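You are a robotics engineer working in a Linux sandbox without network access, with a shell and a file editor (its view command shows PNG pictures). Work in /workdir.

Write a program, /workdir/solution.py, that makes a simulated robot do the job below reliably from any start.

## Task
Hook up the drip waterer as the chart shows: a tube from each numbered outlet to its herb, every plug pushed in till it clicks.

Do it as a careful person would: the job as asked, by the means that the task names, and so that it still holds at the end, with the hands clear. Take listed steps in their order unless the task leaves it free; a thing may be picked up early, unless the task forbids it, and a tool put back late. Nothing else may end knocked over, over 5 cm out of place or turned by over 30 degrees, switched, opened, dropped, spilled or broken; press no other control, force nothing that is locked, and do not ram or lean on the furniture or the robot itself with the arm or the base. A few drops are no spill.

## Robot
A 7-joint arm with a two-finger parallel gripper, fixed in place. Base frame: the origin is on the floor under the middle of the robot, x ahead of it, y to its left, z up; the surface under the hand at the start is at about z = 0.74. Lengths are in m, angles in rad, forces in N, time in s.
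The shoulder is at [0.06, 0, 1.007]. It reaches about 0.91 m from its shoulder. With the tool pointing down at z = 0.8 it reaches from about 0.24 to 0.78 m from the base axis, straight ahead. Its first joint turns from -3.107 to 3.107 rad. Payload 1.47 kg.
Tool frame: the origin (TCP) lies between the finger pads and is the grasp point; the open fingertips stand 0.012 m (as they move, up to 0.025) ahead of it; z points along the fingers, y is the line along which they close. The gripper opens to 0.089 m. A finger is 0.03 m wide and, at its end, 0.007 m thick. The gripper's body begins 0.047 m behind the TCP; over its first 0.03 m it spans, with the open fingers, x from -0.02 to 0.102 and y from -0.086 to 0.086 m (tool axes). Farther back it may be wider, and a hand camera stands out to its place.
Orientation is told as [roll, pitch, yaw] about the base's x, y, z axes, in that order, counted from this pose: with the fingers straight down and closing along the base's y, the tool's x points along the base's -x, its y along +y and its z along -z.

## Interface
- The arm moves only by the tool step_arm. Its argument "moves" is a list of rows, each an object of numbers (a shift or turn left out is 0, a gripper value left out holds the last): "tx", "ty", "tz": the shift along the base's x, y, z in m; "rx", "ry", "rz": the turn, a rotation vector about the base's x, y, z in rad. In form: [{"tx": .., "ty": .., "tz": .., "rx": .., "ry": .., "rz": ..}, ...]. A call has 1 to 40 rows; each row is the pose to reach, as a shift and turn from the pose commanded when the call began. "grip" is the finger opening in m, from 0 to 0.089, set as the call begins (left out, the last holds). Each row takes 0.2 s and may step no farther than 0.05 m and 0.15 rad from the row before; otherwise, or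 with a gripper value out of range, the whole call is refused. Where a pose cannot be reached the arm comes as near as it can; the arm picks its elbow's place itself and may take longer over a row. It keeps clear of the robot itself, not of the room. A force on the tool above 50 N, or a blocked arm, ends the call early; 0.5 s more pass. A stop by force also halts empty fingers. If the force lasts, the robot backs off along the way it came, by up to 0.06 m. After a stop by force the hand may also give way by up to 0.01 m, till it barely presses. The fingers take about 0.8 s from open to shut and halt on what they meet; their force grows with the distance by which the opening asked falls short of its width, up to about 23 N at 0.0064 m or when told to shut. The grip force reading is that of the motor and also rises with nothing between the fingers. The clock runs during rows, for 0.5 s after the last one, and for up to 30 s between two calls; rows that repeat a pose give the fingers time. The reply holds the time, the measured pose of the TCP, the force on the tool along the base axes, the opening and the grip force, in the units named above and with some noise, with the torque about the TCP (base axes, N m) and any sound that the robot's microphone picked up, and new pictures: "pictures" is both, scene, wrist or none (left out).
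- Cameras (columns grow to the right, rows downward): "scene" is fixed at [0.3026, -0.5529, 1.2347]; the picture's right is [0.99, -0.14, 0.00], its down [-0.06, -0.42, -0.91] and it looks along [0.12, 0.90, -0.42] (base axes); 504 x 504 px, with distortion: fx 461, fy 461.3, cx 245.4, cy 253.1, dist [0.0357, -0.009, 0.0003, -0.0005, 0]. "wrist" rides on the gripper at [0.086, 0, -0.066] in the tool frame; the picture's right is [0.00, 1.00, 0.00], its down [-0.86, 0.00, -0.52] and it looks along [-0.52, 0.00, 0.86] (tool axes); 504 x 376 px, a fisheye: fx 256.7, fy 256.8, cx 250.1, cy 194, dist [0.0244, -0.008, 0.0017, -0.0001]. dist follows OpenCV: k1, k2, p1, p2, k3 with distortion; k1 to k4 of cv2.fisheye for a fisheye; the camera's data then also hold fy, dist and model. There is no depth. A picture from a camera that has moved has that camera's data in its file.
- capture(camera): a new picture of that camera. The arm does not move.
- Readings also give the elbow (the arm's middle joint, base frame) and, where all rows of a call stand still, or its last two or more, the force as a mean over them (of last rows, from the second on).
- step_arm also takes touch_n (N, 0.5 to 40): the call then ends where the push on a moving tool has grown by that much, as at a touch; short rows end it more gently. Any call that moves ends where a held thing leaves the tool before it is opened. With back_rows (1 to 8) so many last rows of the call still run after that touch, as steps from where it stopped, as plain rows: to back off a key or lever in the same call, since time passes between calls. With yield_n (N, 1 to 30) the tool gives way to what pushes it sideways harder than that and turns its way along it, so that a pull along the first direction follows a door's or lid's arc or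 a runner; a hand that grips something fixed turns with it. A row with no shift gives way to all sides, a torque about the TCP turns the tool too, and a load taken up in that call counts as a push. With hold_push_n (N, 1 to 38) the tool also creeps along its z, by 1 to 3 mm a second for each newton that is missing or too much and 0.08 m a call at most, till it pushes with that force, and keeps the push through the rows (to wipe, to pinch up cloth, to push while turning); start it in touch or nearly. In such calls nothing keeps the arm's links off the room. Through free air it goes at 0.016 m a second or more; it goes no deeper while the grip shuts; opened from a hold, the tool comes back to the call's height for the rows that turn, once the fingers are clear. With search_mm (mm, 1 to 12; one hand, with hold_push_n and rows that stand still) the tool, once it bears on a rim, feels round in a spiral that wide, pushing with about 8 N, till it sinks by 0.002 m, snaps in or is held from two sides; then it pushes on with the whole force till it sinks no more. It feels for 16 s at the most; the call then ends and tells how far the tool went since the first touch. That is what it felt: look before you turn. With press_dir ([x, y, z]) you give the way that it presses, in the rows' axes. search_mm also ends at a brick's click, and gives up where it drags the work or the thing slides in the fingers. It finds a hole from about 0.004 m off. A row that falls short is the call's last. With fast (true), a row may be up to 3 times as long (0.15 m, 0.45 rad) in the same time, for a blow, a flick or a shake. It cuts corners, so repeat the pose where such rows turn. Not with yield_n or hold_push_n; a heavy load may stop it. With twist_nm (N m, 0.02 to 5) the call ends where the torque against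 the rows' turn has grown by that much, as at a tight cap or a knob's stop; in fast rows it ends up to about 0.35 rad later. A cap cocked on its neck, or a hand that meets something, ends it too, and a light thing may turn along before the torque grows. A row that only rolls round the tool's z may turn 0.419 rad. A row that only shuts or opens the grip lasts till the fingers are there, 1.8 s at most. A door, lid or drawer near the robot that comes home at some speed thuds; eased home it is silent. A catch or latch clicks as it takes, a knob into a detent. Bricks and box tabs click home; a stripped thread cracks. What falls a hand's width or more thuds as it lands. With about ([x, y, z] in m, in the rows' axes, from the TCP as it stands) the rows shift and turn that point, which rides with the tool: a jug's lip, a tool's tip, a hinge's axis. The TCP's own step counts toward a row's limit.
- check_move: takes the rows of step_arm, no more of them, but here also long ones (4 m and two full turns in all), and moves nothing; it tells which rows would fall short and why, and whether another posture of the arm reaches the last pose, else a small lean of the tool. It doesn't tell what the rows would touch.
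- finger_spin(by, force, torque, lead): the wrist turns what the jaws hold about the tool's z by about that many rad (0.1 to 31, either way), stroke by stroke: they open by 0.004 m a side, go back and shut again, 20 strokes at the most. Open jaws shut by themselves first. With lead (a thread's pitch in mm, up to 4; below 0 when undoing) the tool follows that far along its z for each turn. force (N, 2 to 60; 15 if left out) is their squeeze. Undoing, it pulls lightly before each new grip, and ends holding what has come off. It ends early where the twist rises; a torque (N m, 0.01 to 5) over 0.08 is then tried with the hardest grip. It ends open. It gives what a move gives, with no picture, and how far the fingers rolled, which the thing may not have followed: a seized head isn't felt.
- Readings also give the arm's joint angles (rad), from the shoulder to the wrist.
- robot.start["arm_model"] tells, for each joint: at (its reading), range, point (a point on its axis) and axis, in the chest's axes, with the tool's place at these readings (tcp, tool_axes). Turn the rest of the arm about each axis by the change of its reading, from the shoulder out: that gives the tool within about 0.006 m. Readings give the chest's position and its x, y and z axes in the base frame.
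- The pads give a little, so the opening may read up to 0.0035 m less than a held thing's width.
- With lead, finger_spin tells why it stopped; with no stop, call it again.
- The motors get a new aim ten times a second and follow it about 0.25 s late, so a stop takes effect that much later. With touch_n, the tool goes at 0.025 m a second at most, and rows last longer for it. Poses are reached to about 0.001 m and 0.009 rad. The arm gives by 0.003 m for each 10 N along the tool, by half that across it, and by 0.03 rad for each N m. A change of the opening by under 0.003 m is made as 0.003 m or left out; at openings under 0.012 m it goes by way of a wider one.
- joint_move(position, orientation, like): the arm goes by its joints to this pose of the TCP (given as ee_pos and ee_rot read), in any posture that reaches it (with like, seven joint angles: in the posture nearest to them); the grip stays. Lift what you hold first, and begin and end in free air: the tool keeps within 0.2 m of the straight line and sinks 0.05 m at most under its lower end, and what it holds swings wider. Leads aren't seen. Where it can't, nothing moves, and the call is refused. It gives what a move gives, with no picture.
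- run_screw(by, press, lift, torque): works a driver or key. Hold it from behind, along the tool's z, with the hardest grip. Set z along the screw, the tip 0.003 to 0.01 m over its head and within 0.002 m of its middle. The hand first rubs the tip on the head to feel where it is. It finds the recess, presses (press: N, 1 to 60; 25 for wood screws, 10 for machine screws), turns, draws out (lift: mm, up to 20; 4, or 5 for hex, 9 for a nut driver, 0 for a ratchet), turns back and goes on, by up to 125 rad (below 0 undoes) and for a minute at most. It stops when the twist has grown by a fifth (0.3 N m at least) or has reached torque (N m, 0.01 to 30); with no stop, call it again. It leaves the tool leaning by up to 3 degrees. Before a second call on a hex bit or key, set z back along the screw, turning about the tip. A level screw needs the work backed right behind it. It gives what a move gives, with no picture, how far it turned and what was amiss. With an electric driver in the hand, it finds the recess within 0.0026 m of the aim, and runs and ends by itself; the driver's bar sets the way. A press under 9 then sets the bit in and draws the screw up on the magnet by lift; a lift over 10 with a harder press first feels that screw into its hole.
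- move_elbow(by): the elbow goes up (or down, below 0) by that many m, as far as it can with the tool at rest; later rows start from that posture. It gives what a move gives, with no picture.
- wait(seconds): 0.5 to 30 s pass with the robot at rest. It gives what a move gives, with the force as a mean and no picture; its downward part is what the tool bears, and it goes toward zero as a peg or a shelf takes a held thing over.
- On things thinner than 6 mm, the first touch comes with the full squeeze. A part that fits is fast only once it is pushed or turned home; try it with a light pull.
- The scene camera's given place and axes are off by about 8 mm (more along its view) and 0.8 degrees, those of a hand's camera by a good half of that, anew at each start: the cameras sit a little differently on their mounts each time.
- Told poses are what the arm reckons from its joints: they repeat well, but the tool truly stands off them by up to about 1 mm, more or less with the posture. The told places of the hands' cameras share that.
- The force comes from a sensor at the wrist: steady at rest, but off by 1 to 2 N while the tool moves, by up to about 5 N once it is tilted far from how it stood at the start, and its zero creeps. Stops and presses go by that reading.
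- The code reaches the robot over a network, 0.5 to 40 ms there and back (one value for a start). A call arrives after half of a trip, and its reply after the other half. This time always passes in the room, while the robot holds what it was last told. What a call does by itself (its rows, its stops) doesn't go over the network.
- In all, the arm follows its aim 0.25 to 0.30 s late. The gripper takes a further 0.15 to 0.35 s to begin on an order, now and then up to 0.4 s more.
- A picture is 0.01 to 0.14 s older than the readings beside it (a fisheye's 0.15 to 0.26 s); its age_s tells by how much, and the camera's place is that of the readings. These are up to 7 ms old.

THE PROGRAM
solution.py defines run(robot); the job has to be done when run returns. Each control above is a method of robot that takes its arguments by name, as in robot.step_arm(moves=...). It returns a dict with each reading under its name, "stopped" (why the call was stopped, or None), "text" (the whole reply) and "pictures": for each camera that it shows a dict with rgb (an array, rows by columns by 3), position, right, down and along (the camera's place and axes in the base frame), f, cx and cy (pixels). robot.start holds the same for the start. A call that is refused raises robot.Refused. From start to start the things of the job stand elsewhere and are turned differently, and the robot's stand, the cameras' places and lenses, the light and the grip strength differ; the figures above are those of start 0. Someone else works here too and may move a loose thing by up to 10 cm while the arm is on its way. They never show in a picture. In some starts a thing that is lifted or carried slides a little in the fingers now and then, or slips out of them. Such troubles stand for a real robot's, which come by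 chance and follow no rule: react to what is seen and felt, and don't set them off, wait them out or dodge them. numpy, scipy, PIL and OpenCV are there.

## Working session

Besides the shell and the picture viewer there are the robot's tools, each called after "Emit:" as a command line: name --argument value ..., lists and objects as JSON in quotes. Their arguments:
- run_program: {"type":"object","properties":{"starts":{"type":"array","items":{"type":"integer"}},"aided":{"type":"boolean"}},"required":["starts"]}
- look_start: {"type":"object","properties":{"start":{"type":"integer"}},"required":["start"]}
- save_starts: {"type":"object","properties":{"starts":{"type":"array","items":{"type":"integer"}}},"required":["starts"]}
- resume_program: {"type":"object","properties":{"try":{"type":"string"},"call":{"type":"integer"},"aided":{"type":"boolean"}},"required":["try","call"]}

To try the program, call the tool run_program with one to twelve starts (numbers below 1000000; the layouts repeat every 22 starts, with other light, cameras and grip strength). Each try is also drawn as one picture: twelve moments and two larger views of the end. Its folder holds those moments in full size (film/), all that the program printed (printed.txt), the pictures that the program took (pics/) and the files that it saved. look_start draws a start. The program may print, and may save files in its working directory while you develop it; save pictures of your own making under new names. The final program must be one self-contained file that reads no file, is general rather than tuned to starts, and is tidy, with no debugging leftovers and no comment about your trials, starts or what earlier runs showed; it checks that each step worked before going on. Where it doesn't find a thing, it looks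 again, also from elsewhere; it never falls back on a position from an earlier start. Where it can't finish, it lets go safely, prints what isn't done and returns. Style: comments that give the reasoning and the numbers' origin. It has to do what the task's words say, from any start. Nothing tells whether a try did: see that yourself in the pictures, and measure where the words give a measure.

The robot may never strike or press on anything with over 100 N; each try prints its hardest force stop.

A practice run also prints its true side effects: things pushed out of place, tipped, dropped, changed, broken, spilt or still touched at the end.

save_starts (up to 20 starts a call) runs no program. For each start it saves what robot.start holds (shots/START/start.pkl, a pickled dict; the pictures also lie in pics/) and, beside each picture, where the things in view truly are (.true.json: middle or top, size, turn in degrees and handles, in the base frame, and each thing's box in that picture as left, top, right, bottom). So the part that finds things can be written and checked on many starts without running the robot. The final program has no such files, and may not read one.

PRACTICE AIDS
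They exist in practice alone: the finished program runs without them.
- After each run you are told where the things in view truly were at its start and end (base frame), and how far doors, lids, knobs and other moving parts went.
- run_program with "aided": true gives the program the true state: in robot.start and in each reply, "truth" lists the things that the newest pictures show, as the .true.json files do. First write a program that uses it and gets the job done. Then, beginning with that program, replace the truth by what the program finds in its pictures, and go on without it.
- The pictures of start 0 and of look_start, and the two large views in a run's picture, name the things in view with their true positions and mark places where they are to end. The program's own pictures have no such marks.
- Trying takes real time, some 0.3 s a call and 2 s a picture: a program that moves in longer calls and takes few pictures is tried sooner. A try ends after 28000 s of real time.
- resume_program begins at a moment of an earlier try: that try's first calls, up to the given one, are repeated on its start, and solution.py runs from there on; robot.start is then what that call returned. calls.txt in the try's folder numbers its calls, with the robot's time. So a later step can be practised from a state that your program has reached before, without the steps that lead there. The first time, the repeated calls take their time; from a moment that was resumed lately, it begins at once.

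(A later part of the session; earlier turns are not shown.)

```bash
cd /workdir && cat src/g*.py src/h*.py
```

```text
# ---------------------------------------------------------------- grasps

TIP = 0.025             # how far the nearly shut fingertips stand ahead of the TCP
PAD = 0.015             # half a finger's width
FINGER = 0.007          # its thickness
PLUG_GAP = 0.021        # the opening with which the fingers come down round a plug
TUBE_GAP = 0.014        # and round a tube
TWIST = 0.16            # how far a plug is twisted to and fro as it goes in


def hand_points(opening):
    """Points over the fingers, their links, the palm and the camera, in the tool frame."""
    half = opening / 2
    blocks = [((-PAD, PAD), (half, half + FINGER), (-0.014, TIP)), ((-0.011, 0.011), (half, half + 0.012), (-0.014, 0.01)),
              ((-0.035, 0.035), (0.0, 0.049), (-0.12, -0.047)), ((0.072, 0.105), (0.0, 0.022), (-0.095, -0.055))]
    for t in np.linspace(0, 1, 5):
        y, z = half + 0.012 + t * (0.048 - half), -0.014 - t * 0.026
        blocks.append(((-0.008, 0.008), (y, y), (z, z)))
    points = np.concatenate([list(itertools.product(*[np.linspace(a, b, int((b - a) / 0.015) + 2) for a, b in block]))
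                             for block in blocks])
    return np.r_[points, points * [1, -1, 1]]


HAND = hand_points(PLUG_GAP)
OPEN_HAND = hand_points(WIDE_OPEN)


def room_for(hand, pose, boxes):
    return min(box.distance(pose.pos + hand @ pose.axes.T, from_above=True).min() for box in boxes)


def strain(pose):
    """0 for an easy pose, 1 or more for one that the arm can't take."""
    stretch = pose.stretch()    # the arm's own limits are 0.11 and 0.65
    return max(0.0, (stretch - 0.55) / 0.08, (0.24 - stretch) / 0.1, (abs(pose.wrist_turn()) - 2.4) / 0.4)


def awkwardness(pose, boxes):
    """Cost of bringing the hand down to a pose, infinite if it would touch a box or is out of reach."""
    if strain(pose) >= 1:
        return np.inf
    room = room_for(HAND, pose, boxes)
    return np.inf if room < 0.003 else strain(pose) ** 2 + max(0.0, 1 - room / 0.01)


def lowest_tip(axes):
    """Height of the fingertips' lowest corner over the TCP."""
    return min(np.array([x, y * (PLUG_GAP / 2 + FINGER), TIP]) @ axes[2] for x in (-PAD, PAD) for y in (-1, 1))


def pinch_pose(point, heading, lean, roll, tip_z):
    """The pads' lowest corner is `tip_z` high, and the middle of their ends is over the line through `point`."""
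    pose = Pose(point, heading, lean, roll)
    up = attitude(heading, 0.0, roll) @ [0, 0, -1]
    return pose.shifted(up * (tip_z - point[2] - lowest_tip(pose.axes)) / up[2] - ahead(heading) * TIP * np.sin(lean))


def lies_flat(plug):
    """Pictures tell a plug's height to about 0.004 and its pitch to about 9 degrees."""
    return TABLE - 0.001 < plug.centre[2] < TABLE + PLUG_R + 0.004 and abs(plug.pitch) < 10 * DEG


def in_the_air(plug):
    """Held up by its tube or by a socket, clear of what lies on the table."""
    return plug.centre[2] > TABLE + 0.025


def dangles(plug):
    """Hanging from the table's edge, lower than the fingers reach."""
    return plug.centre[2] < TABLE - 0.045


def grasp_pose(plug, lean):
    """The grasp for a socket: camera ahead, the hand leaning back by `lean` against the plug. None if the table is in the way.

    The pads' rear corner reaches below the plug's axis as far as the table lets it. In a grip 0.002 shallower
    than that, the plug rolls out under the push.
    """
    axis, down = np.array([np.cos(lean), 0, np.sin(lean)]), np.array([-np.sin(lean), 0, np.cos(lean)])
    # The plug may slide back by 0.003 under the push, and the pads must not reach the cube before it is home.
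    # The more they lean, the higher their front corner passes.
    shoulder = axis * (axis @ [PAD, 0, TIP] + 0.007 - 0.006 * lean) + down * (down @ [-PAD, 0, TIP] - 0.009)
    pose = Pose(plug.shoulder, plug.heading, lean + plug.pitch)
    pose = pose.shifted(-pose.axes @ shoulder)
    sunk = TABLE - pose.pos[2] - lowest_tip(pose.axes)
    return pose.shifted(-pose.axes @ down * max(sunk, 0)) if sunk < 0.003 else None


class Hold:
    """Where a plug sits between the pads: its shoulder in the tool frame, and the lean at which it is level."""

    def __init__(self, pose, plug):
        self.shoulder = (plug.shoulder - pose.pos) @ pose.axes * [1, 0, 1]
        self.lean = pose.lean - plug.pitch
        self.axis = np.array([np.cos(self.lean), 0, np.sin(self.lean)])
        self.gripped_at = self.shoulder
        self.roll = pose.roll       # of the hand about the plug's axis, at the socket

    @property
    def slip(self):
        """How far the plug stands out farther than it was meant to."""
        return (self.shoulder - self.gripped_at) @ self.axis

    def sits_well(self):
        """Farther back, the pads would meet the cube before the plug is home; farther out, they hold too little of it."""
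        return -0.0035 < self.slip < 0.007

    def pose_for(self, shoulder, heading, roll=0.0):
        pose = Pose(shoulder, heading, self.lean, roll)
        return pose.shifted(-pose.axes @ self.shoulder)

    def match(self, view):
        """Shifts the plug to where its outline shows between the fingers; returns the contrast across that outline."""
        axis, aside = self.axis, np.array([0.0, 1.0, 0.0])
        eye = (view.pos - view.tool_pos) @ view.tool_axes
        points, outward = [], []
        for along, radius, offsets in ((STEM, 0.002, (0, 0.0006, 0.0012)), (0, PLUG_R, (0.0043, 0.005, 0.0057, 0.0064))):
            # The ends of stem and body are seen from ahead, so each shows up to its lower edge.
            centre = self.shoulder + along * axis
            lower = np.cross(axis, aside) * np.tanh(50 * (eye - centre) @ axis / norm(eye - centre))
            points += [centre + y * aside + np.sqrt(radius ** 2 - y * y) * lower for y in np.r_[offsets, np.negative(offsets)]]
            outward += [axis] * (2 * len(offsets))
        for along, side in itertools.product((0.0045, 0.0065, 0.0085), (-aside, aside)):
            points.append(self.shoulder + along * axis + STEM_R * side)
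            outward.append(side)
        shifts = (np.arange(-0.012, 0.012, 0.0003)[:, None, None] * axis
                  + np.arange(-0.002, 0.0021, 0.0002)[:, None] * aside).reshape(-1, 1, 3)
        # In the colour channel that is lowest against the wood, black and orange are both dark.
        image = cv2.GaussianBlur((view.rgb / view.wood).min(-1).astype(np.float32), (0, 0), 0.7)
        inside, outside = (view.sample(image, view.tool_pos + (points + shifts + gap * np.array(outward)) @ view.tool_axes.T)
                           for gap in (-0.0006, 0.0006))
        contrast = np.clip(outside - inside, 0, 1).mean(1)
        best = np.argmax(contrast - 4 * norm(shifts[:, 0]))
        say('in hand', round(contrast[best], 2), (shifts[best, 0] @ axis * 1000).round(1), (shifts[best, 0, 1] * 1000).round(1))  #dbg
        if contrast[best] > 0.1:
            self.shoulder = self.shoulder + shifts[best, 0]
        return contrast[best]

    def lower(self, drop, axes):
        """The plug turned out lower in the hand by `drop`. It moves along the line of sight, which pictures leave open."""
        sight = (self.shoulder - CAMERA_IN_TOOL) * [1, 0, 1]
        self.shoulder = self.shoulder - sight * drop / (axes @ sight)[2]


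def insertion_roll(hold, socket, boxes):
    """The roll about the plug's axis that suits a socket best, with room to twist either way, and its cost."""
    options = []
    for roll in np.array([0, 12, -12, 24, -24, 36, -36]) * DEG:
        # The pads end close to the cube by design, so the hand is tried a little short of home.
        poses = [hold.pose_for(socket.mouth - ahead(socket.heading) * 0.002, socket.heading, roll + twist)
                 for twist in (-TWIST, TWIST)]
        options.append((max(awkwardness(pose, boxes) for pose in poses) + 0.6 * abs(roll), roll))
        if options[-1][0] < 0.7 and roll == 0:
            break
    return min(options, key=lambda option: option[0])


def suitable_leans(socket, boxes):
    """The leans with which the hand fits in front of a socket, and their costs. The less lean, the more of a plug the pads hold."""
    options = []
    for lean in np.array([10, 14, 20, 26, 32, 39]) * DEG:
        weakness = 6 * max(lean - 13 * DEG, 0)
        if weakness < min(options, default=(np.inf,))[0] + 0.5:
            plug = socket.seated_plug()
            options.append((weakness + insertion_roll(Hold(grasp_pose(plug, lean), plug), socket, boxes)[0], lean))
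    return [(cost, lean) for cost, lean in options if cost < min(options)[0] + 0.5]


def plan_plug_grasp(plug, socket, boxes):
    """The pose in which to grip a plug, as it lies, for a socket; None if there is none."""
    if lies_flat(plug):
        plug = Plug(at_height(plug.centre, TABLE + PLUG_R), plug.heading)
    poses = [(cost, grasp_pose(plug, lean)) for cost, lean in suitable_leans(socket, boxes)]
    options = [(cost + awkwardness(pose, boxes), pose) for cost, pose in poses if pose and abs(plug.pitch) < 40 * DEG]
    return min((option for option in options if option[0] < np.inf), key=lambda option: option[0], default=(0, None))[1]


def top_pose(plug, along, heading, lean, roll):
    """The pads end 0.0018 under the plug's axis, `along` ahead of its middle, and so just over a tube on the table."""
    point = plug.centre + along * ahead(plug.heading) + ahead(heading) * 0.012 * (lean > 0)     # leaning, their rear corner grips
    return pinch_pose(point, heading, lean, roll, plug.centre[2] - 0.0018 - (PLUG_GAP / 2 + FINGER) * abs(np.sin(roll)))


def easiest(poses, boxes):
    """Cost and pose of the best of some grasps that only serve to move something."""
    return min(((awkwardness(p, boxes) + p.lean + 2 * abs(p.roll) + 0.05 * abs(p.wrist_turn()), p) for p in poses),
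               key=lambda option: option[0])


class Clutter:
    """Everything on the table but one plug and the first `own` metres of its tube, as seen from above."""

    def __init__(self, plugs, plug, own):
        points = []
        for other in plugs:
            if other is not plug:
                outline = [other.centre + other.axis * s + left_of(other.heading) * t
                           for s in (-0.01, -0.003, 0.003, 0.01) for t in (-0.005, 0.005)]
                points.append(np.array(outline + [other.centre + other.axis * s for s in (-0.018, 0.016, 0.021)]))
            # Each plug answers for its half of the tube, where the trace from it is surest.
            tube = other.tube[:Tracer.STEPS // 2 + 3]
            along = np.r_[np.arange(len(tube)), np.arange(len(tube) - 1) + 0.5] * Tracer.STRIDE
            from_plug = along if other is plug else TUBE_LENGTH - along if other is plug.mate else along + own
            points.append(np.concatenate([tube, (tube[1:] + tube[:-1]) / 2])[from_plug >= own])
        self.points = np.concatenate(points)
        self.tree = cKDTree(self.points[:, :2])

    def overlaid(self, plug, along):
        """True if fingers that come down round the top of a plug, `along` ahead of its middle, would land on something."""
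        u, v, z = np.abs(Frame(plug.centre + along * ahead(plug.heading), plug.heading).to_local(self.points)).T
        across = (v < PLUG_R) & (plug.centre[2] < TABLE + PLUG_R + 0.003)
        raised = (v < PLUG_GAP / 2 + FINGER + TUBE_R) & (z > plug.centre[2] + 0.005)
        return bool(((u < PAD + TUBE_R) & (across | raised)).any())

    def room(self, centres, headings, spots=(-0.019, -0.01, -0.001, 0.009)):
        """Free width on either side of a plug lying there, or of a piece of tube."""
        ways = np.stack([np.cos(headings), np.sin(headings)], -1)
        points = np.asarray(centres)[..., None, :2] + np.array(spots)[:, None] * ways[..., None, :]
        return self.tree.query(points)[0].min(-1) - TUBE_R


def free_width(view, plug):
    """How far to either side of a plug the bare table reaches, in a picture taken from straight above it."""
    along, aside = np.arange(-0.025, 0.02, 0.001), np.arange(-0.03, 0.0301, 0.0005)
    points = Frame(plug.centre, plug.heading).grid(along, aside, plug.centre[2] - 0.002)
    taken = np.maximum(view.sample(view.rubber, points), view.sample(view.orange, points)) > 0.5
    taken &= np.abs(aside) > PLUG_GAP / 2       # nearer in lie the plug itself and its deep shadow
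    return np.abs(aside)[ndimage.binary_opening(taken, np.ones((3, 3))).any(0)].min(initial=0.03)


def lies_reversed(view, plug):
    """True if, seen from close above, the tube leaves the end that was taken for the stem and not the other."""
    def runs_on(end):
        fans = [end.rear - np.arange(0.006, 0.026, 0.002)[:, None] * ahead(end.heading + turn) for turn in np.linspace(-0.5, 0.5, 11)]
        return view.sample(view.rubber, np.array(fans)).mean(1).max()
    return runs_on(plug.reversed()) > runs_on(plug) + 0.5


def dragged(chain, shifts):
    """Where a chain of points ends up when its first one is pulled along each of the shifts."""
    chains = np.repeat(chain[None, :, :2], len(shifts), axis=0)
    lengths = norm(np.diff(chain, axis=0))
    for _ in range(20):
        chains[:, 0] += shifts[:, :2] / 20
        for k, length in enumerate(lengths):
            link = chains[:, k + 1] - chains[:, k]
            chains[:, k + 1] = chains[:, k] + link * (length / np.maximum(norm(link), 1e-6))[:, None]
    return chains


# ---------------------------------------------------------------- what is where

class Setback(Exception):
    """A step didn't work out: the hand has to let go, and the bench has to be looked over again."""


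class Bench:
    # Camera places (u, v) in the row's frame. They are staggered, so that no tube runs along all baselines.
    SWEEP = [(0.0, 0.28), (-0.14, 0.22), (-0.22, 0.03), (0.03, -0.05), (-0.12, -0.25), (0.02, -0.38)]
    SECOND_LOOK = [(-0.16, -0.45), (-0.30, -0.20), (-0.07, 0.08), (-0.30, 0.25), (-0.10, 0.45)]

    def __init__(self, arm):
        self.arm, self.mount, self.boxes = arm, np.zeros(6), make_boxes()
        self.row = None         # frame at the middle outlet, facing the row of boxes
        self.partner = {}       # the socket at the other end of each socket's tube, by the chart
        self.plugs = []
        self.tried = []         # where plugs lay when the hand went for them
        self.survey = self.to_edge = None

    def view(self):
        if 'wrist' not in self.arm.reply['pictures']:
            self.arm.shift([0, 0, 0], rest=1, pictures='wrist')
        return View(self.arm.reply, self.mount)

    def look(self, camera, heading, lean, least=0.26):
        """A picture with open fingers from as near to a place of the camera as the arm gets with ease."""
        pose = Pose(camera, heading, lean)
        pose = pose.shifted(-pose.axes @ CAMERA_IN_TOOL).within_reach(least, 0.61)
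        while pose.pos[2] < FREE_Z and room_for(OPEN_HAND, pose, self.boxes) < 0.025:
            pose = pose.shifted(0.01 * UP).within_reach(least, 0.61)
        if not self.arm.travel(pose, rest=2, grip=WIDE_OPEN, pictures='wrist'):
            self.arm.unwind()
            if not self.arm.travel(pose, rest=2, grip=WIDE_OPEN, pictures='wrist'):
                self.arm.shift([0, 0, 0], rest=2, pictures='wrist')
        self.arm.unloaded = self.arm.force
        return self.view()

    def sweep(self, spots, z=1.10):
        """Pictures from several places, each tilted so that the sockets stay inside its upper edge."""
        self.arm.unwind()
        places = [self.row.to_base([u, v, z]) for u, v in spots]
        order = range(len(spots))[::1 if norm(places[0] - self.arm.pos) < norm(places[-1] - self.arm.pos) else -1]
        return [self.look(places[k], self.row.heading, np.arctan2(0.09 - spots[k][0], z - 0.81) - 10 * DEG) for k in order]

    def find_row(self):
        """The tubes lie in front of the boxes and along them, which tells where to look for those."""
        frame, here = tube_bundle(self.view()), bearing(self.arm.pos - SHOULDER)
        for swing in (0, -0.8, 0.8, -1.6, 1.6, -2.2):
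            if frame is None:
                heading = np.clip(here + swing, -2.2, 2.2)
                frame = tube_bundle(self.look(at_height(SHOULDER + 0.45 * ahead(heading), 1.2), heading, 12 * DEG))
            if frame is not None:
                views = [self.look(frame.to_base([0.12, 0, 1.2]), frame.heading, 12 * DEG)]
                frame = tube_bundle(views[0]) or frame
                self.row = Frame(frame.to_base([0.14, 0, 0]), frame.heading)
                if self.place_boxes(views + self.sweep([(0, -0.2), (0, 0.2)], 1.17), views):
                    ends = sorted((s.mouth for s in self.sockets), key=lambda p: p @ left_of(self.row.heading))
                    self.row = Frame(self.boxes[0].frame.origin, bearing(ends[-1] - ends[0]) - np.pi / 2)
                    return views
                frame = None
        raise Setback('the waterer and the herb boxes were not found')

    def place_boxes(self, views, kept=None):
        for spots in ([], [(0.02, -0.3), (0.04, 0.0), (0.02, 0.3)], [(0.09, 0.25), (0.1, -0.02), (0.09, -0.3)]):
            views = views + (self.sweep(spots, 1.15) if spots else [])
            if find_boxes(views, self.row, self.boxes):
                if kept is not None:
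                    kept[:] = views
                return True
        return False

    @property
    def sockets(self):
        return [socket for box in self.boxes for socket in box.sockets]

    def study(self):
        """The first look round: the boxes, the camera's own place, the tubes and the chart."""
        high = self.find_row()
        views = self.sweep(self.SWEEP)
        for _ in range(2):
            plugs = find_plugs(Survey(views, self.row), self.inside_a_box)
            if len(plugs) >= 5:
                self.mount = calibrate(high + views, plugs, self.mount)
        say('mount', self.mount.round(4))  #dbg
        self.take_stock(views)
        self.read_chart(views)

    def read_chart(self, views):
        outlets, herbs = self.sockets[:5], self.sockets[5:]
        for v, z, lean in ((0.0, 1.27, 58), (-0.12, 1.25, 62), (0.12, 1.22, 62), (-0.25, 1.27, 58)):
            for herb in herbs:
                if tag_colour(views, herb) is None or v:
                    # With the hand turned sideways the wide picture takes in the label, also close to the base.
                    camera = herb.box.frame.to_base([-0.14, herb.offset + v / 4, 1.04])
                    side = np.sign((camera - SHOULDER) @ left_of(herb.heading)) or 1
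                    views = views + [self.look(camera, herb.heading + side * np.pi / 2, 12 * DEG)]
            swatches = chart_colours(self.look(self.row.to_base([0, v, z]), self.row.heading, lean * DEG), self.row)
            order = match_herbs(swatches, [tag_colour(views, herb) for herb in herbs])
            if order:
                for outlet, k in zip(outlets, order):
                    herbs[k].name = f'the herb of {outlet.name}'
                    self.partner.update({outlet: herbs[k], herbs[k]: outlet})
                return
        raise Setback('the chart could not be matched with the labels')

    def inside_a_box(self, point):
        """The labels' red and orange tags are no plugs."""
        return min(box.distance(point) for box in self.boxes) < 0.004

    def take_stock(self, views=None):
        """Finds the boxes, all ten plugs and the tubes between them anew."""
        if not views:
            self.arm.wait(3)        # a tube that was let go goes on sliding for a moment
            views = self.sweep(self.SWEEP)
        if not self.place_boxes(views):
            raise Setback('the boxes were not found again')
        for more in ([], self.SECOND_LOOK):
            views, self.survey = views + (self.sweep(more, 1.05) if more else []), None
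            self.survey = Survey(views, self.row)
            for socket in self.sockets:
                socket.plugged = socket.plugged and unexplained_orange(views, socket.seated_plug(), []) > 0.25
            plugs = [socket.seated_plug() for socket in self.sockets if socket.plugged]
            plugs += find_plugs(self.survey, self.inside_a_box, plugs, 10 - len(plugs))
            if len(plugs) < (7 if more else 10):
                continue
            while len(plugs) < 10:
                plugs.append(Plug(self.row.origin, 0.0))
                plugs[-1].hidden = True
            link_plugs(Tracer(self.survey, self.boxes), plugs, self.recognise(plugs))
            if more or min(plug.margin for plug in plugs) > 25:
                break
        else:
            raise Setback(f'only {len(plugs)} of the ten plugs were found')
        self.old = self.plugs  #dbg
        self.plugs = plugs
        for plug in plugs:
            plug.troubles = sum(norm(place - plug.centre) < (0.08 if plug.hidden else 0.015) for place in self.tried)
        self.to_edge = ndimage.distance_transform_edt(self.survey.on_table()) * self.survey.STEP
        keep('stock', self, plugs)  #dbg

    def recognise(self, plugs):
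        """What the last look says against each pair of plugs being one tube's, given that most things stay put."""
        def move_cost(old, new):
            way = norm(old.centre - new.centre)
            if old.socket or new.socket:
                return 0 if old.socket is new.socket else 200
            if old.hidden or new.hidden:
                return 40
            return 60 * way if old.handled else min(40 * min(way / 0.008, 1) ** 2 + 300 * way, 100)

        def least(costs):
            return costs[linear_sum_assignment(costs)].sum()

        if not self.plugs:
            return np.zeros((10, 10))
        costs = np.array([[move_cost(old, new) for new in plugs] for old in self.plugs], float)
        same = np.array([[costs[i, k] + least(np.delete(np.delete(costs, i, 0), k, 1)) for k in range(10)]
                         for i in range(10)]) - least(costs)
        for old, k in zip(self.plugs, linear_sum_assignment(costs)[1]):
            plug = plugs[k]
            if not old.hidden and norm(old.centre - plug.centre) < 0.012 and abs(np.sin(old.heading - plug.heading)) < 0.4:
                if np.cos(old.heading - plug.heading) < 0:
                    plug.heading, plug.pitch = wrap(plug.heading + np.pi), -plug.pitch
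                plug.way_known = True
        regrets = np.array([[min(old.regret.get(mate, np.inf), 200) if old is not mate else np.inf for mate in self.plugs]
                            for old in self.plugs])
        # A wrong pairing changes two pairs at least, so each of them carries half.
        return (same[:, None, :, None] + same[None, :, None, :] + regrets[:, :, None, None]).min((0, 1)) / 2

    def edge_distance(self, points):
        return ndimage.map_coordinates(self.to_edge, np.moveaxis(self.survey.cell(np.atleast_2d(points)), -1, 0), order=1)

    def open_links(self):
        """The outlets that have no tube to their herb yet."""
        linked = [plug.socket for plug in self.plugs if plug.socket and plug.mate.socket is self.partner[plug.socket]]
        return [outlet for outlet in self.sockets[:5] if outlet not in linked]
```

```bash
cd /workdir && cat src/i*.py
```

```text
# ---------------------------------------------------------------- the job

CARRY_Z = TABLE + 0.105     # of a carried plug: over the tubes that arch down from the sockets, and the rims
ROOM = PLUG_GAP / 2 + FINGER
PLUG_WIDTH = (0.013, 0.0162)        # what the opening reads with a plug, and only a plug, between the pads
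RESTING = CUBE / 2 + STEM_R + 0.0018    # of a stem on a cube over the hole; the plug tips up a little at the touch


class Job:
    def __init__(self, robot):
        self.arm = Arm(robot)
        self.bench = Bench(self.arm)
        self.drawn = 0      # how often the last tube has been drawn aside

    # -------- choosing

    def hindrance(self, plug, socket):
        """0 for a plug that can be taken as it lies, 1 if it has to be moved first."""
        bench = self.bench
        if plug.hidden or plug.troubles > 2 * in_the_air(plug) or plan_plug_grasp(plug, socket, bench.boxes) is None:
            return 1.0
        if in_the_air(plug):
            return 0.5
        room = Clutter(bench.plugs, plug, 0.06).room(plug.centre, plug.heading)
        return float(np.clip((ROOM + 0.004 - room) / 0.01, 0, 1))

    def choose(self):
        """The next plug and its socket; no socket for a plug that only has to be moved."""
        bench = self.bench
        loose = [plug for plug in bench.plugs if not (plug.socket or plug.mate.socket)]
        # Whatever stirs a tube may tip a plug off the table's edge, and its weight draws the tube after it.
        for plug in loose:
            if dangles(plug.mate) and not plug.hidden and plug.troubles < 4:
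                plug.aim = self.way_up(plug)
                return plug, None
            if bench.edge_distance(plug.centre) < 0.02 and not dangles(plug) and plug.troubles < 3:
                return plug, None
        for plug, socket in itertools.product(bench.plugs, bench.sockets):
            if not (plug.socket or plug.hidden or socket.plugged) and norm(plug.shoulder - socket.mouth) < 0.017:
                return plug, socket     # it hangs there by its stem
        for plug in bench.plugs:        # a tube that has been begun is finished first
            if plug.mate.socket and not plug.socket and not bench.partner[plug.mate.socket].plugged:
                return plug, bench.partner[plug.mate.socket]
        spans = {outlet: bench.partner[outlet].mouth - outlet.mouth for outlet in bench.sockets[:5]
                 if not (outlet.plugged or bench.partner[outlet].plugged)}
        if not (spans and loose):
            raise Setback('the tubes do not lead where they should')
        # Long links go first: they have the least slack for finding a way past the loops of others.
        long = {outlet: span for outlet, span in spans.items() if norm(span) > 0.22}
        return self.begin_long(long, loose) if long else self.begin_short(spans, loose)

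    def leading(self, plugs, way):
        """Of each tube the plug that lies farther in a direction, from the tube nearest the boxes outward."""
        return sorted((plug for plug in plugs if (plug.centre - plug.mate.centre) @ way > 0),
                      key=lambda plug: -self.bench.row.to_local(plug.tube)[:, 0].mean())

    def begin_long(self, spans, loose):
        """The plug and the herb with which to begin one of the long links."""
        options = []
        for outlet, span in spans.items():
            # Of links to the same side, the one whose outlet is nearest to that side leads; the fuller side is begun.
            alike = [other for other in spans if spans[other] @ span > 0]
            if any((other.mouth - outlet.mouth) @ span > 0 for other in alike):
                continue
            # The plugs keep their sides, so that the tube hangs in an open U.
            for rank, plug in enumerate(self.leading(loose, span)):
                # The long links take the tubes nearest the boxes, which would else be left under their loops.
                # They take them from the outside in, so that no loop sweeps a loose tube before it.
                herb, beyond = self.bench.partner[outlet], rank + 1 - len(spans)
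                cost = max(0.75 * beyond, -0.2 * beyond) + 0.7 * self.hindrance(plug, herb) + 0.2 * min(plug.troubles, 6)
                options.append((cost - 0.3 * len(alike) - norm(span), plug, herb))
        return min(options, key=lambda option: option[0])[1:]

    def begin_short(self, spans, loose):
        """The same for the short links, whose loops reach out to the table's edge and trap any tube that lies there.

        So the link on the robot's side comes last, and the tube for it is first drawn over to that side.
        """
        partner, along = self.bench.partner, left_of(self.bench.row.heading)
        outlets = sorted(spans, key=lambda outlet: norm(partner[outlet].mouth - SHOULDER))
        first, last = outlets[-1], outlets[0]
        if len(outlets) == 2 and len(loose) == 4:
            way = along * np.sign((last.mouth - first.mouth) @ along)
            lags = {plug: (last.mouth - plug.mate.centre) @ way for plug in self.leading(loose, way)[::-1]}
            spare = min(lags, key=lambda plug: (lags[plug] > 0.1, plug.troubles // 2))
            if lags[spare] > 0.1 and self.drawn < 4:
                self.drawn += 1
                spare.aim = way * (lags[spare] - 0.02)
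                return spare, None
            loose = [plug for plug in loose if spare not in (plug, plug.mate)]
        # The end with the shorter way goes first, since a tube that is pushed far bulges over the edge.
        ends = [(plug, partner[first] if (plug.centre - plug.mate.centre) @ spans[first] > 0 else first) for plug in loose]
        return min(ends, key=lambda end: norm(end[0].centre - end[1].mouth) + 0.05 * min(end[0].troubles, 6))

    def way_up(self, plug):
        """The shift along the table by which a plug draws the dangling rest of its tube up over the edge."""
        bench = self.bench
        brink = plug.tube[np.argmax(bench.edge_distance(plug.tube) < 0.01)]
        headings = bench.row.heading + np.array([75, -75]) * DEG
        spots = brink + (TUBE_LENGTH + 0.12) * np.array([ahead(heading) for heading in headings])
        costs = self.spot_cost(plug, spots, headings, TUBE_LENGTH) + 4 * norm(spots - plug.centre)
        return at_height(spots[costs.argmin()] - plug.centre, 0.0)

    # -------- taking hold and letting go

    def look_down_at(self, point, pose, pictures=2):
        """Close pictures of a point: one from the side for its height, the last from straight above."""
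        aside = 0.08 * ahead(self.bench.row.heading) * (1 if norm((point - SHOULDER)[:2]) < 0.36 else -1)
        camera = at_height(point, max(TABLE + 0.235, point[2] + 0.2))
        return [self.bench.look(camera + shift, pose.heading, max(pose.lean, 10 * DEG), 0.18) for shift in (aside, 0)[-pictures:]]

    def look_closely(self, plug, pose):
        """Places a plug exactly, and returns the picture from above it."""
        views = self.look_down_at(plug.centre, pose)
        seen, share = fit_plug(views, plug, [other for other in self.bench.plugs if other is not plug and not other.hidden])
        say('close', round(share, 2), ((seen.centre - plug.centre) * 1000).round(1), 'z %.1f turn %.0f pitch %.0f' % ((seen.centre[2] - TABLE) * 1000, wrap(seen.heading - plug.heading) / DEG, seen.pitch / DEG))  #dbg
        if share < 0.55 or norm((seen.centre - plug.centre)[:2]) > 0.012 or abs(wrap(seen.heading - plug.heading)) > 0.4:
            raise Setback('a plug is no longer where it was')
        plug.centre, plug.heading, plug.pitch = seen.centre, seen.heading, seen.pitch
        if not in_the_air(plug) and lies_reversed(views[-1], plug):
            plug.heading, plug.pitch = wrap(plug.heading + np.pi), -plug.pitch
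            raise Setback('a plug lies the other way round')
        return views[-1]

    def come_down(self, pose, gap, touch, slack=0.002):
        """Lowers the open fingers round something, if `touch` as far as the table. False if they land on something else."""
        arm, up = self.arm, attitude(pose.heading, 0.0, pose.roll) @ [0, 0, -1]
        over = pose.shifted(up * 0.03)
        if not (arm.move(over.at_height(max(arm.pos[2], over.pos[2])).within_reach(0.14, 0.65), rest=4, grip=gap)
                and arm.move(over, pose.shifted(up * 0.012), pace=0.025, rest=1)):
            return False
        return self.touch_down(pose, touch, slack)

    def touch_down(self, pose, touch, slack=0.002):
        arm, up = self.arm, attitude(pose.heading, 0.0, pose.roll) @ [0, 0, -1]
        goal = pose.shifted(-up * 0.004 * touch)
        arm.move(goal, pace=0.0015, touch_n=3)
        if (arm.pos - pose.pos) @ up > 0.002:       # the force reading alone may have jumped
            arm.move(goal, pace=0.001, touch_n=3)
        say('touch', ((arm.pos - pose.pos) * 1000).round(1), bool(arm.reply['stopped']))  #dbg
        return (arm.pos - pose.pos) @ up < slack and norm(arm.pos - pose.pos) < 0.008

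    def grips(self, least, most):
        """Shuts the fingers; True if what they hold is as wide as given."""
        self.arm.shift([0, 0, 0], grip=0.0)
        say('grip', self.arm.opening)  #dbg
        return least < self.arm.opening < most

    def let_go(self):
        """Opens just enough to clear what was held, and rises."""
        arm = self.arm
        if arm.opening < PLUG_GAP - 0.003:
            arm.shift([0, 0, 0], grip=PLUG_GAP + 0.001 if arm.opening > 0.009 else TUBE_GAP)
        pose = arm.pose
        if pose.pos[2] > FREE_Z - 0.005:
            return
        clear = pose.shifted(attitude(pose.heading, 0.0, pose.roll) @ [0, 0, -0.03])
        rise = clear.at_height(max(FREE_Z, clear.pos[2])).within_reach().pos - clear.pos
        # Tubes may hang on the fingers' edges, and 5 N on them drags the waterer along. Opening wide sheds them.
        for share in np.linspace(0, 1, int(norm(rise) / 0.035) + 2):
            arm.move(clear.shifted(rise * share), rest=2)
            lower = arm.pose.shifted(-UP * 0.015)
            if norm(arm.force - arm.unloaded) > 1.5 and room_for(OPEN_HAND, lower, self.bench.boxes) > 0.01:
                say('hooked', (arm.force - arm.unloaded).round(1))  #dbg
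                arm.move(lower, rest=4, grip=WIDE_OPEN if arm.opening < 0.05 else PLUG_GAP)

    def take(self, plug, socket):
        """Grips a plug for its socket, where it lies if it can, and returns how it sits in the hand."""
        boxes = self.bench.boxes
        view = self.look_closely(plug, plan_plug_grasp(plug, socket, boxes))
        pose, flat = plan_plug_grasp(plug, socket, boxes), lies_flat(plug)
        say('free', free_width(view, plug), flat, pose and 'lean %.0f stretch %.2f' % (pose.lean / DEG, pose.stretch()))  #dbg
        if pose is None or not in_the_air(plug) and free_width(view, plug) < ROOM - 0.001:
            return self.rearrange(plug, socket)
        plug.handled = plug.mate.handled = True
        if not self.come_down(pose, PLUG_GAP, flat, 0.002 if flat else 0.003):
            self.let_go()
            return self.rearrange(plug, socket)
        if not self.grips(*PLUG_WIDTH):
            raise Setback('a plug could not be gripped where it lay')
        if flat:    # the fingers have just touched the table, which tells its true height
            plug.centre[2], plug.pitch = TABLE + PLUG_R + max(self.arm.pos[2] - pose.pos[2], -0.002), 0.0
        return Hold(self.arm.pose, plug)

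    def regrip(self, plug, socket):
        """Changes to the grasp for the socket. The fingers stay round the plug, so that its tube can't spring it away."""
        arm = self.arm
        for _ in range(3):
            pose = plan_plug_grasp(plug, socket, self.bench.boxes)
            if pose is None:
                return None
            arm.shift([0, 0, 0], grip=PLUG_GAP - 0.002)
            if not (arm.move(pose.shifted(UP * 0.004), pace=0.012, touch_n=5) and self.touch_down(pose, True)
                    and self.grips(*PLUG_WIDTH)):
                break
            low, plug.centre[2] = arm.pose, TABLE + PLUG_R + arm.pos[2] - pose.pos[2]
            hold = Hold(low, plug)
            # Lifted, the plug shows clear of its shadow.
            arm.move(low.shifted(UP * 0.02), pace=0.01, rest=2, pictures='wrist')
            if hold.match(self.bench.view()) < 0.1:
                break
            if -0.0025 < hold.slip < 0.0045:
                return hold
            plug.centre = at_height(plug.centre + hold.slip * ahead(plug.heading), TABLE + PLUG_R)
            arm.move(low.shifted(UP * 0.002), pace=0.004, touch_n=4)
        raise Setback('a plug could not be gripped anew')

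    def spot_cost(self, plug, centres, headings, own):
        """How poor a place on the table is for taking a plug up again."""
        bench = self.bench
        centres = np.c_[centres[:, :2], np.full(len(centres), TABLE + PLUG_R)]
        out = centres - SHOULDER
        reach, inside = norm(out[:, :2]), bench.edge_distance(centres)
        room = Clutter(bench.plugs, plug, own).room(centres, headings)
        shortfalls = [(0.04 - room) * 15, np.minimum((ROOM + 0.007 - room) * 150, 1.5),
                      (0.085 - np.min([box.distance(centres, from_above=True) for box in bench.boxes], axis=0)) * 25,
                      (0.05 - inside) * 40, (0.03 - inside) * 80, (0.27 - reach) * 30, (reach - 0.72) * 15,
                      (np.abs(wrap(bearing(out) - headings)) - 2.2) * 2]
        if plug.mate.socket:    # too near the seated end, the tube bulges over the edge
            span = norm(centres - plug.mate.rear)
            shortfalls += [(span - 0.52) * 50, (0.4 - span) * 10]
        return np.maximum(shortfalls, 0).sum(0)

    def arch_cost(self, start, shifts):
        """Up to 1.1 for ways along which the fingers would push into the tubes that arch down from the sockets."""
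        arches = [point[:2] for plug in self.bench.plugs if plug.socket for point in plug.tube[:Tracer.STEPS // 3]
                  if point[2] > TABLE + 0.015]
        ways = (start + np.linspace(0.3, 1, 12)[:, None, None] * shifts)[..., :2]
        return 50 * np.maximum(0.022 - cKDTree(arches).query(ways)[0].min(0), 0) if arches else 0.0

    def clear_spot(self, plug):
        """Cost, shift and turn to a better place. A tube gives way to the side, but springs back lengthwise."""
        misses = Frame([0, 0, 0], plug.heading).grid(*[np.arange(-0.24, 0.241, 0.01)] * 2, 0.0).reshape(-1, 3)
        shifts = plug.aim + misses
        turns = np.arctan2(shifts @ left_of(plug.heading), 0.18 + np.maximum(shifts @ ahead(plug.heading), 0))
        costs = (self.spot_cost(plug, plug.centre + shifts, plug.heading + turns, 0.3) + self.arch_cost(plug.centre, shifts)
                 + 4 * norm(misses) + 3 * np.abs(misses @ ahead(plug.heading)) + 0.5 * plug.troubles * (norm(shifts) < 0.025))
        best = costs.argmin()
        return costs[best], shifts[best], turns[best]

    def set_down(self, pose, over):
        """Takes what is held over to a pose on the table, `over` metres above it, and lowers it there."""
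< truncated lines 245-406 >
...6):
            raise Setback('a tube slipped out of the fingers')
        pose, out = arm.pose, at_height(arm.pos - anchor, 0.0)
        headings = bearing(out) + np.linspace(-0.9, 0.9, 37)
        ways = np.array([ahead(heading) for heading in headings])
        best = np.argmin(self.spot_cost(plug, anchor + 0.52 * ways, headings, TUBE_LENGTH) + np.abs(headings - bearing(out)))
        # The tube is to lie a little slack, and to leave the fingers more along the row than it reaches them.
        turn = wrap(headings[best] - pose.heading + np.pi / 2) % np.pi - np.pi / 2
        spot = Pose(at_height(anchor + (norm(out) - 0.03) * ways[best], pose.pos[2]), pose.heading + turn, pose.lean)
        arm.move(pose.shifted(UP * 0.04 - out * 0.03 / norm(out)), pace=0.01, touch_n=4)
        self.set_down(spot, 0.12)

    # -------- carrying and plugging in

    def tug(self, plug, hold):
        """Makes sure of a plug whose tube is lost among others: only the right one comes taut against the seated end."""
        arm, anchor = self.arm, at_height(plug.mate.rear, SOCKET_Z + 0.015)

        def pose(beyond, way):
            return hold.pose_for(anchor + (TUBE_LENGTH + beyond + COLLAR + BODY) * ahead(way), way)

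        now = bearing(plug.rear - anchor)
        cost, way = min((awkwardness(pose(0.02, now + turn), self.bench.boxes) + abs(turn), now + turn)
                        for turn in np.linspace(-0.3, 0.3, 7))
        if cost == np.inf or not arm.move(arm.pose.at_height(pose(0, way).pos[2]), pose(-0.06, way), pace=0.02, touch_n=4):
            return
        for beyond in np.arange(-0.05, 0.021, 0.005):
            arm.move(pose(beyond, way), rest=2)
            say('tug', round(beyond, 3), (arm.unloaded - arm.force) @ ahead(way))  #dbg
            if (arm.unloaded - arm.force) @ ahead(way) > 1.5:       # a loose tube drags along under 0.2 N
                for other in set(plug.regret) - {plug.mate}:
                    plug.regret[other] = other.regret[plug] = np.inf
                return
        if arm.opening < 0.011:
            raise Setback('a plug slipped out of the fingers')
        plug.regret[plug.mate] = plug.mate.regret[plug] = np.inf
        raise Setback('a plug turned out to belong to another tube')

    def carry(self, plug, hold, socket):
        """Lifts the plug and takes it along the row, turning it, so that it comes straight at the socket."""
        arm, bench, row = self.arm, self.bench, self.bench.row
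        start, goal = (at_height(p, CARRY_Z) for p in (plug.shoulder - 0.015 * plug.axis, socket.mouth - 0.06 * ahead(socket.heading)))
        (u, v, _), (goal_u, goal_v, _) = row.to_local([start, goal])
        lane = np.clip(u, goal_u - 0.09, goal_u - 0.05)
        first = hold.pose_for(start, plug.heading, arm.pose.roll)
        last = hold.pose_for(goal, socket.heading, hold.roll)
        yaw = arm.yaw_between(first, last, arm.wrist_turn)
        poses = [arm.pose.shifted(UP * 0.02), first.within_reach()]
        for share in (1 / 3, 2 / 3, 1):
            point = row.to_base([u + (lane - u) * min(2 * share, 1), v + (goal_v - v) * share, CARRY_Z])
            room = min(box.distance(at_height(point, SOCKET_Z)) for box in bench.boxes)
            point -= ahead(row.heading) * max(0.09 - room, 0)
            poses.append(hold.pose_for(point, plug.heading + yaw * share, hold.roll * share).within_reach())
        if not arm.move(*poses, last.within_reach(), pace=0.04, rest=2, touch_n=8, pictures='wrist') or arm.opening < 0.011:
            raise Setback('a tube caught on the way' if arm.opening > 0.011 else 'a plug slipped out of the fingers')

    def lay_down(self, plug, hold):
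        """Lays a plug that is still in the hand at the nearest clear place."""
        arm = self.arm
        plug.centre = at_height(arm.pos + arm.axes @ hold.shoulder - ahead(arm.pose.heading) * BODY / 2, TABLE + PLUG_R)
        plug.heading, plug.pitch = arm.pose.heading, 0.0
        _, shift, turn = self.clear_spot(plug)
        plug.centre, plug.heading = plug.centre + shift, plug.heading + turn
        self.set_down(hold.pose_for(plug.shoulder, plug.heading).within_reach(), CARRY_Z - TABLE)

    def before(self, hold, socket, back, up):
        """The pose that holds the plug's shoulder `back` before the socket's mouth and `up` above it."""
        return hold.pose_for(socket.mouth - back * ahead(socket.heading) + up * UP, socket.heading, hold.roll)

    def offset(self, hold, socket):
        """The shoulder from the socket's mouth: into it, to the left and up."""
        return socket.box.frame.axes @ (self.arm.pos + self.arm.axes @ hold.shoulder - socket.mouth)

    def line_up(self, hold, socket):
        """Goes by pictures of the plug in the hand and of the cubes to bring the stem just before and above its cube."""
        arm, box, view = self.arm, socket.box, self.bench.view()
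        if hold.match(view) < 0.1 or not hold.sits_well():
            raise Setback('a plug slid in the fingers')
        # From afar the cubes stand against the shaded box and show weakly; close up they must show clearly.
        frame, contrast = settle_frame([view], box.frame, box.offsets, 0.009, 0.0)
        say('cube', round(contrast, 2), (box.frame.to_local(frame.origin)[:2] * 1000).round(1))  #dbg
        if contrast < 0.1:
            raise Setback('a box is no longer where it was')
        box.frame = frame
        if not arm.move(self.before(hold, socket, 0.02, 0.023), pace=0.02, rest=2, touch_n=6, pictures='wrist'):
            raise Setback('something is in the way of a socket')
        frame, contrast = settle_frame([self.bench.view()], box.frame, [socket.offset], 0.005, 0.0)
        say('cube', round(contrast, 2), (box.frame.to_local(frame.origin)[:2] * 1000).round(1))  #dbg
        if contrast < 0.2:
            raise Setback('a box is no longer where it was')
        box.frame = frame

    def feel_height(self, hold, socket):
        """Lowers the stem onto the cube. The hole forgives only 0.002 up or down, less than the camera can tell."""
        arm, felt = self.arm, 0.0
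        if not arm.move(self.before(hold, socket, 0.007, 0.023), pace=0.004, rest=2, touch_n=4):
            return False
        for _ in range(6):
            rows = int((self.offset(hold, socket)[2] - RESTING + 0.009) / 0.0005)
            if rows < 2 or not arm.shift(-UP * 0.0005 * rows, rows, touch_n=1)['stopped']:
                break
            # In motion the reading wanders by as much as this light touch, so one far from the expected height is repeated.
            felt, last = self.offset(hold, socket)[2] - RESTING, felt
            say('felt', round(felt * 1000, 1))  #dbg
            if abs(felt) < 0.0025 or abs(felt - last) < 0.0005:
                hold.lower(felt, arm.axes)
                return True
        return False

    def twist(self, hold, socket, advance, rows=8):
        """Two twists to and fro about the plug's axis, while the hand is told to go on by `advance`.

        They are slow, 0.04 rad a row: in quicker ones the arm strays from the axis and shakes the box along.
        """
        swings = np.r_[np.tile(np.r_[1:4, 4:-4:-1, -4:1] / 4, 2), 0, 0]
        self.arm.step([np.r_[advance * min((i + 1) / rows, 1), ahead(socket.heading) * TWIST * swing]
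                       for i, swing in enumerate(swings)], about=(self.arm.axes @ hold.shoulder).tolist())

    def twist_with(self, hold, socket, push, tare):
        """Twists under a push along the socket (a pull if below 0), giving way to what presses sideways."""
        way, force = ahead(socket.heading), self.arm.force - tare
        # The arm gives about 0.0005 per newton along the plug, less than half of that across it.
        self.twist(hold, socket, way * np.clip((push + force @ way) * 0.0005, -0.005, 0.0022)
                   + (force - (force @ way) * way) * 0.0002)
        say('twist', (self.offset(hold, socket) * 1000).round(1), (socket.box.frame.axes @ (self.arm.force - tare)).round(1), self.arm.reply.get('heard'))  #dbg

    def push_home(self, hold, socket):
        """Pushes the plug in with a to-and-fro twist; True at the click, else it is drawn out again.

        Pushed straight, the fit takes about 17 N, and a box may slide at half of that. A twist uses the fit's
        friction up sideways, so that the plug creeps home under about 8 N.
        """
        arm, way = self.arm, ahead(socket.heading)
        # The aim is a little high: a stem that is pressed down turns the plug deeper into the pads, not out of them.
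        if not arm.move(*(self.before(hold, socket, back, up) for back, up in ((0.008, 0.017), (0.016, 0.017), (0.016, 0.0006))),
                        pace=0.005, rest=2):
            return False
        tare = arm.force
        self.twist(hold, socket, way * 0.012, 20)
        say('enter', (self.offset(hold, socket) * 1000).round(1), (socket.box.frame.axes @ (arm.force - tare)).round(1))  #dbg
        for k in range(20):
            self.twist_with(hold, socket, min(7.5 + 0.6 * k, 15), tare)
            if any(word in str(arm.reply.get('heard')) for word in ('snap', 'click')):
                arm.shift(way * ((arm.force - tare) @ way) * 0.0004, rest=1)
                return True
            depth = self.offset(hold, socket)[0]
            if arm.opening < 0.011:
                raise Setback('a plug slipped out of the fingers')
            if k and depth < -0.009:     # a stem that has missed the hole stays that far short
                break
            if depth > 0.007:       # the box is sliding; without a twist, the fit holds well enough to draw it back
                arm.shift(-way * (depth + 0.01), 10, rest=1)
                say('ratchet', (self.offset(hold, socket) * 1000).round(1), (socket.box.frame.axes @ (arm.force - tare)).round(1))  #dbg
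                arm.shift(way * ((arm.force - tare) @ way + 4) * 0.0005, 4, rest=2)
        self.draw_out(hold, socket, tare)
        if depth > -0.009:      # the box may have turned under the push, which only a look at the whole bench shows
            raise Setback(f'a plug did not click into {socket.name}')
        return False

    def draw_out(self, hold, socket, tare):
        """Twists the plug out of the socket and backs off; False if it stays in."""
        arm, way = self.arm, ahead(socket.heading)
        for _ in range(14):
            if not arm.move(arm.pose.shifted(-way * 0.004), pace=0.001, rest=2, touch_n=6 - min((arm.force - tare) @ way, 0)) \
                    or (arm.force - tare) @ way > 3:
                self.twist_with(hold, socket, -9, tare)
            if self.offset(hold, socket)[0] < -0.018:
                return (arm.force - tare) @ way < 4
        return False

    def plug_in(self, hold, socket):
        arm = self.arm
        for _ in range(3):
            self.line_up(hold, socket)
            if self.feel_height(hold, socket) and self.push_home(hold, socket):
                return
            if not self.back_off(hold, socket):
                break
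        raise Setback(f'a plug did not find the hole of {socket.name}')

    def back_off(self, hold, socket):
        return self.arm.move(self.before(hold, socket, 0.03, max(self.offset(hold, socket)[2], 0) + 0.004),
                             self.before(hold, socket, 0.06, CARRY_Z - SOCKET_Z), pace=0.01, rest=2, touch_n=8, pictures='wrist')

    def connect(self, plug, hold, socket):
        arm = self.arm
        hold.roll = insertion_roll(hold, socket, self.bench.boxes)[1]
        try:
            if norm(self.offset(hold, socket)) > 0.02:
                if plug.mate.socket and plug.margin < 40:
                    self.tug(plug, hold)
                self.carry(plug, hold, socket)
                self.plug_in(hold, socket)
            else:
                # A plug that was left in the socket begins anew, unless it holds against a pull: then it is home.
                arm.shift([0, 0, 0], rest=2)
                if self.draw_out(hold, socket, arm.force):
                    self.back_off(hold, socket)
                    self.plug_in(hold, socket)
                elif arm.opening < 0.011:
                    raise Setback('a plug slipped out of the fingers')
        except Setback:
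            # A plug that is stuck half way is left in its socket; the next look finds it there.
            gap = norm(self.offset(hold, socket))
            if gap > 0.018 and arm.opening > 0.011:
                if gap < 0.05:
                    self.back_off(hold, socket)
                self.lay_down(plug, hold)
            else:
                plug.centre = arm.pos + arm.axes @ (hold.shoulder - hold.axis * BODY / 2)
            raise
        socket.plugged = True
        plug.socket, plug.centre, plug.heading = socket, socket.seated_plug().centre, socket.heading

    def advance(self):
        """Does the one thing that the bench, as just seen, calls for."""
        plug, socket = self.choose()
        self.arm.unwind()
        self.bench.tried.append(plug.centre.copy())
        say('== next', socket and socket.name, self.bench.row.to_local(plug.centre).round(3), round(wrap(plug.heading - self.bench.row.heading) / DEG), socket and round(self.hindrance(plug, socket), 2))  #dbg
        if socket and dangles(plug) and plug.mate.socket:
            return self.haul(plug)
        hold = self.take(plug, socket) if socket and self.hindrance(plug, socket) < 1 else self.rearrange(plug, socket)
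        if hold:
            self.connect(plug, hold, socket)

    def work(self):
        """Looks, acts and looks again until a look shows all five tubes in place. Returns what stopped it, if any."""
        bench, setbacks = self.bench, []
        for _ in range(60):
            try:
                if bench.partner:
                    bench.take_stock()
                else:
                    bench.study()
                if not bench.open_links():
                    return None
                self.advance()
            except (Setback, self.arm.robot.Refused) as setback:
                say('SETBACK', setback)  #dbg
                setbacks.append(setback)
            self.let_go()
            if len(setbacks) == 20:
                return setbacks[-1]
            if len(setbacks) == 8 or _ > 23: return 'dev cap'  #dbg
        return 'the tubes could not be sorted out'


def run(robot):
    job = Job(robot)
    try:
        trouble = job.work()
    except Exception as error:      # whatever it was, the hand must not be left holding or touching anything
        say(__import__('traceback').format_exc())  #dbg
        trouble = repr(error)
        job.let_go()
    if trouble:
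        print(f'Stopped: {trouble}.')
        for outlet in job.bench.open_links():
            print(f'Not done: the tube from {outlet.name} to its herb.')
    else:
        print('All five tubes are plugged in as the chart shows.')
```

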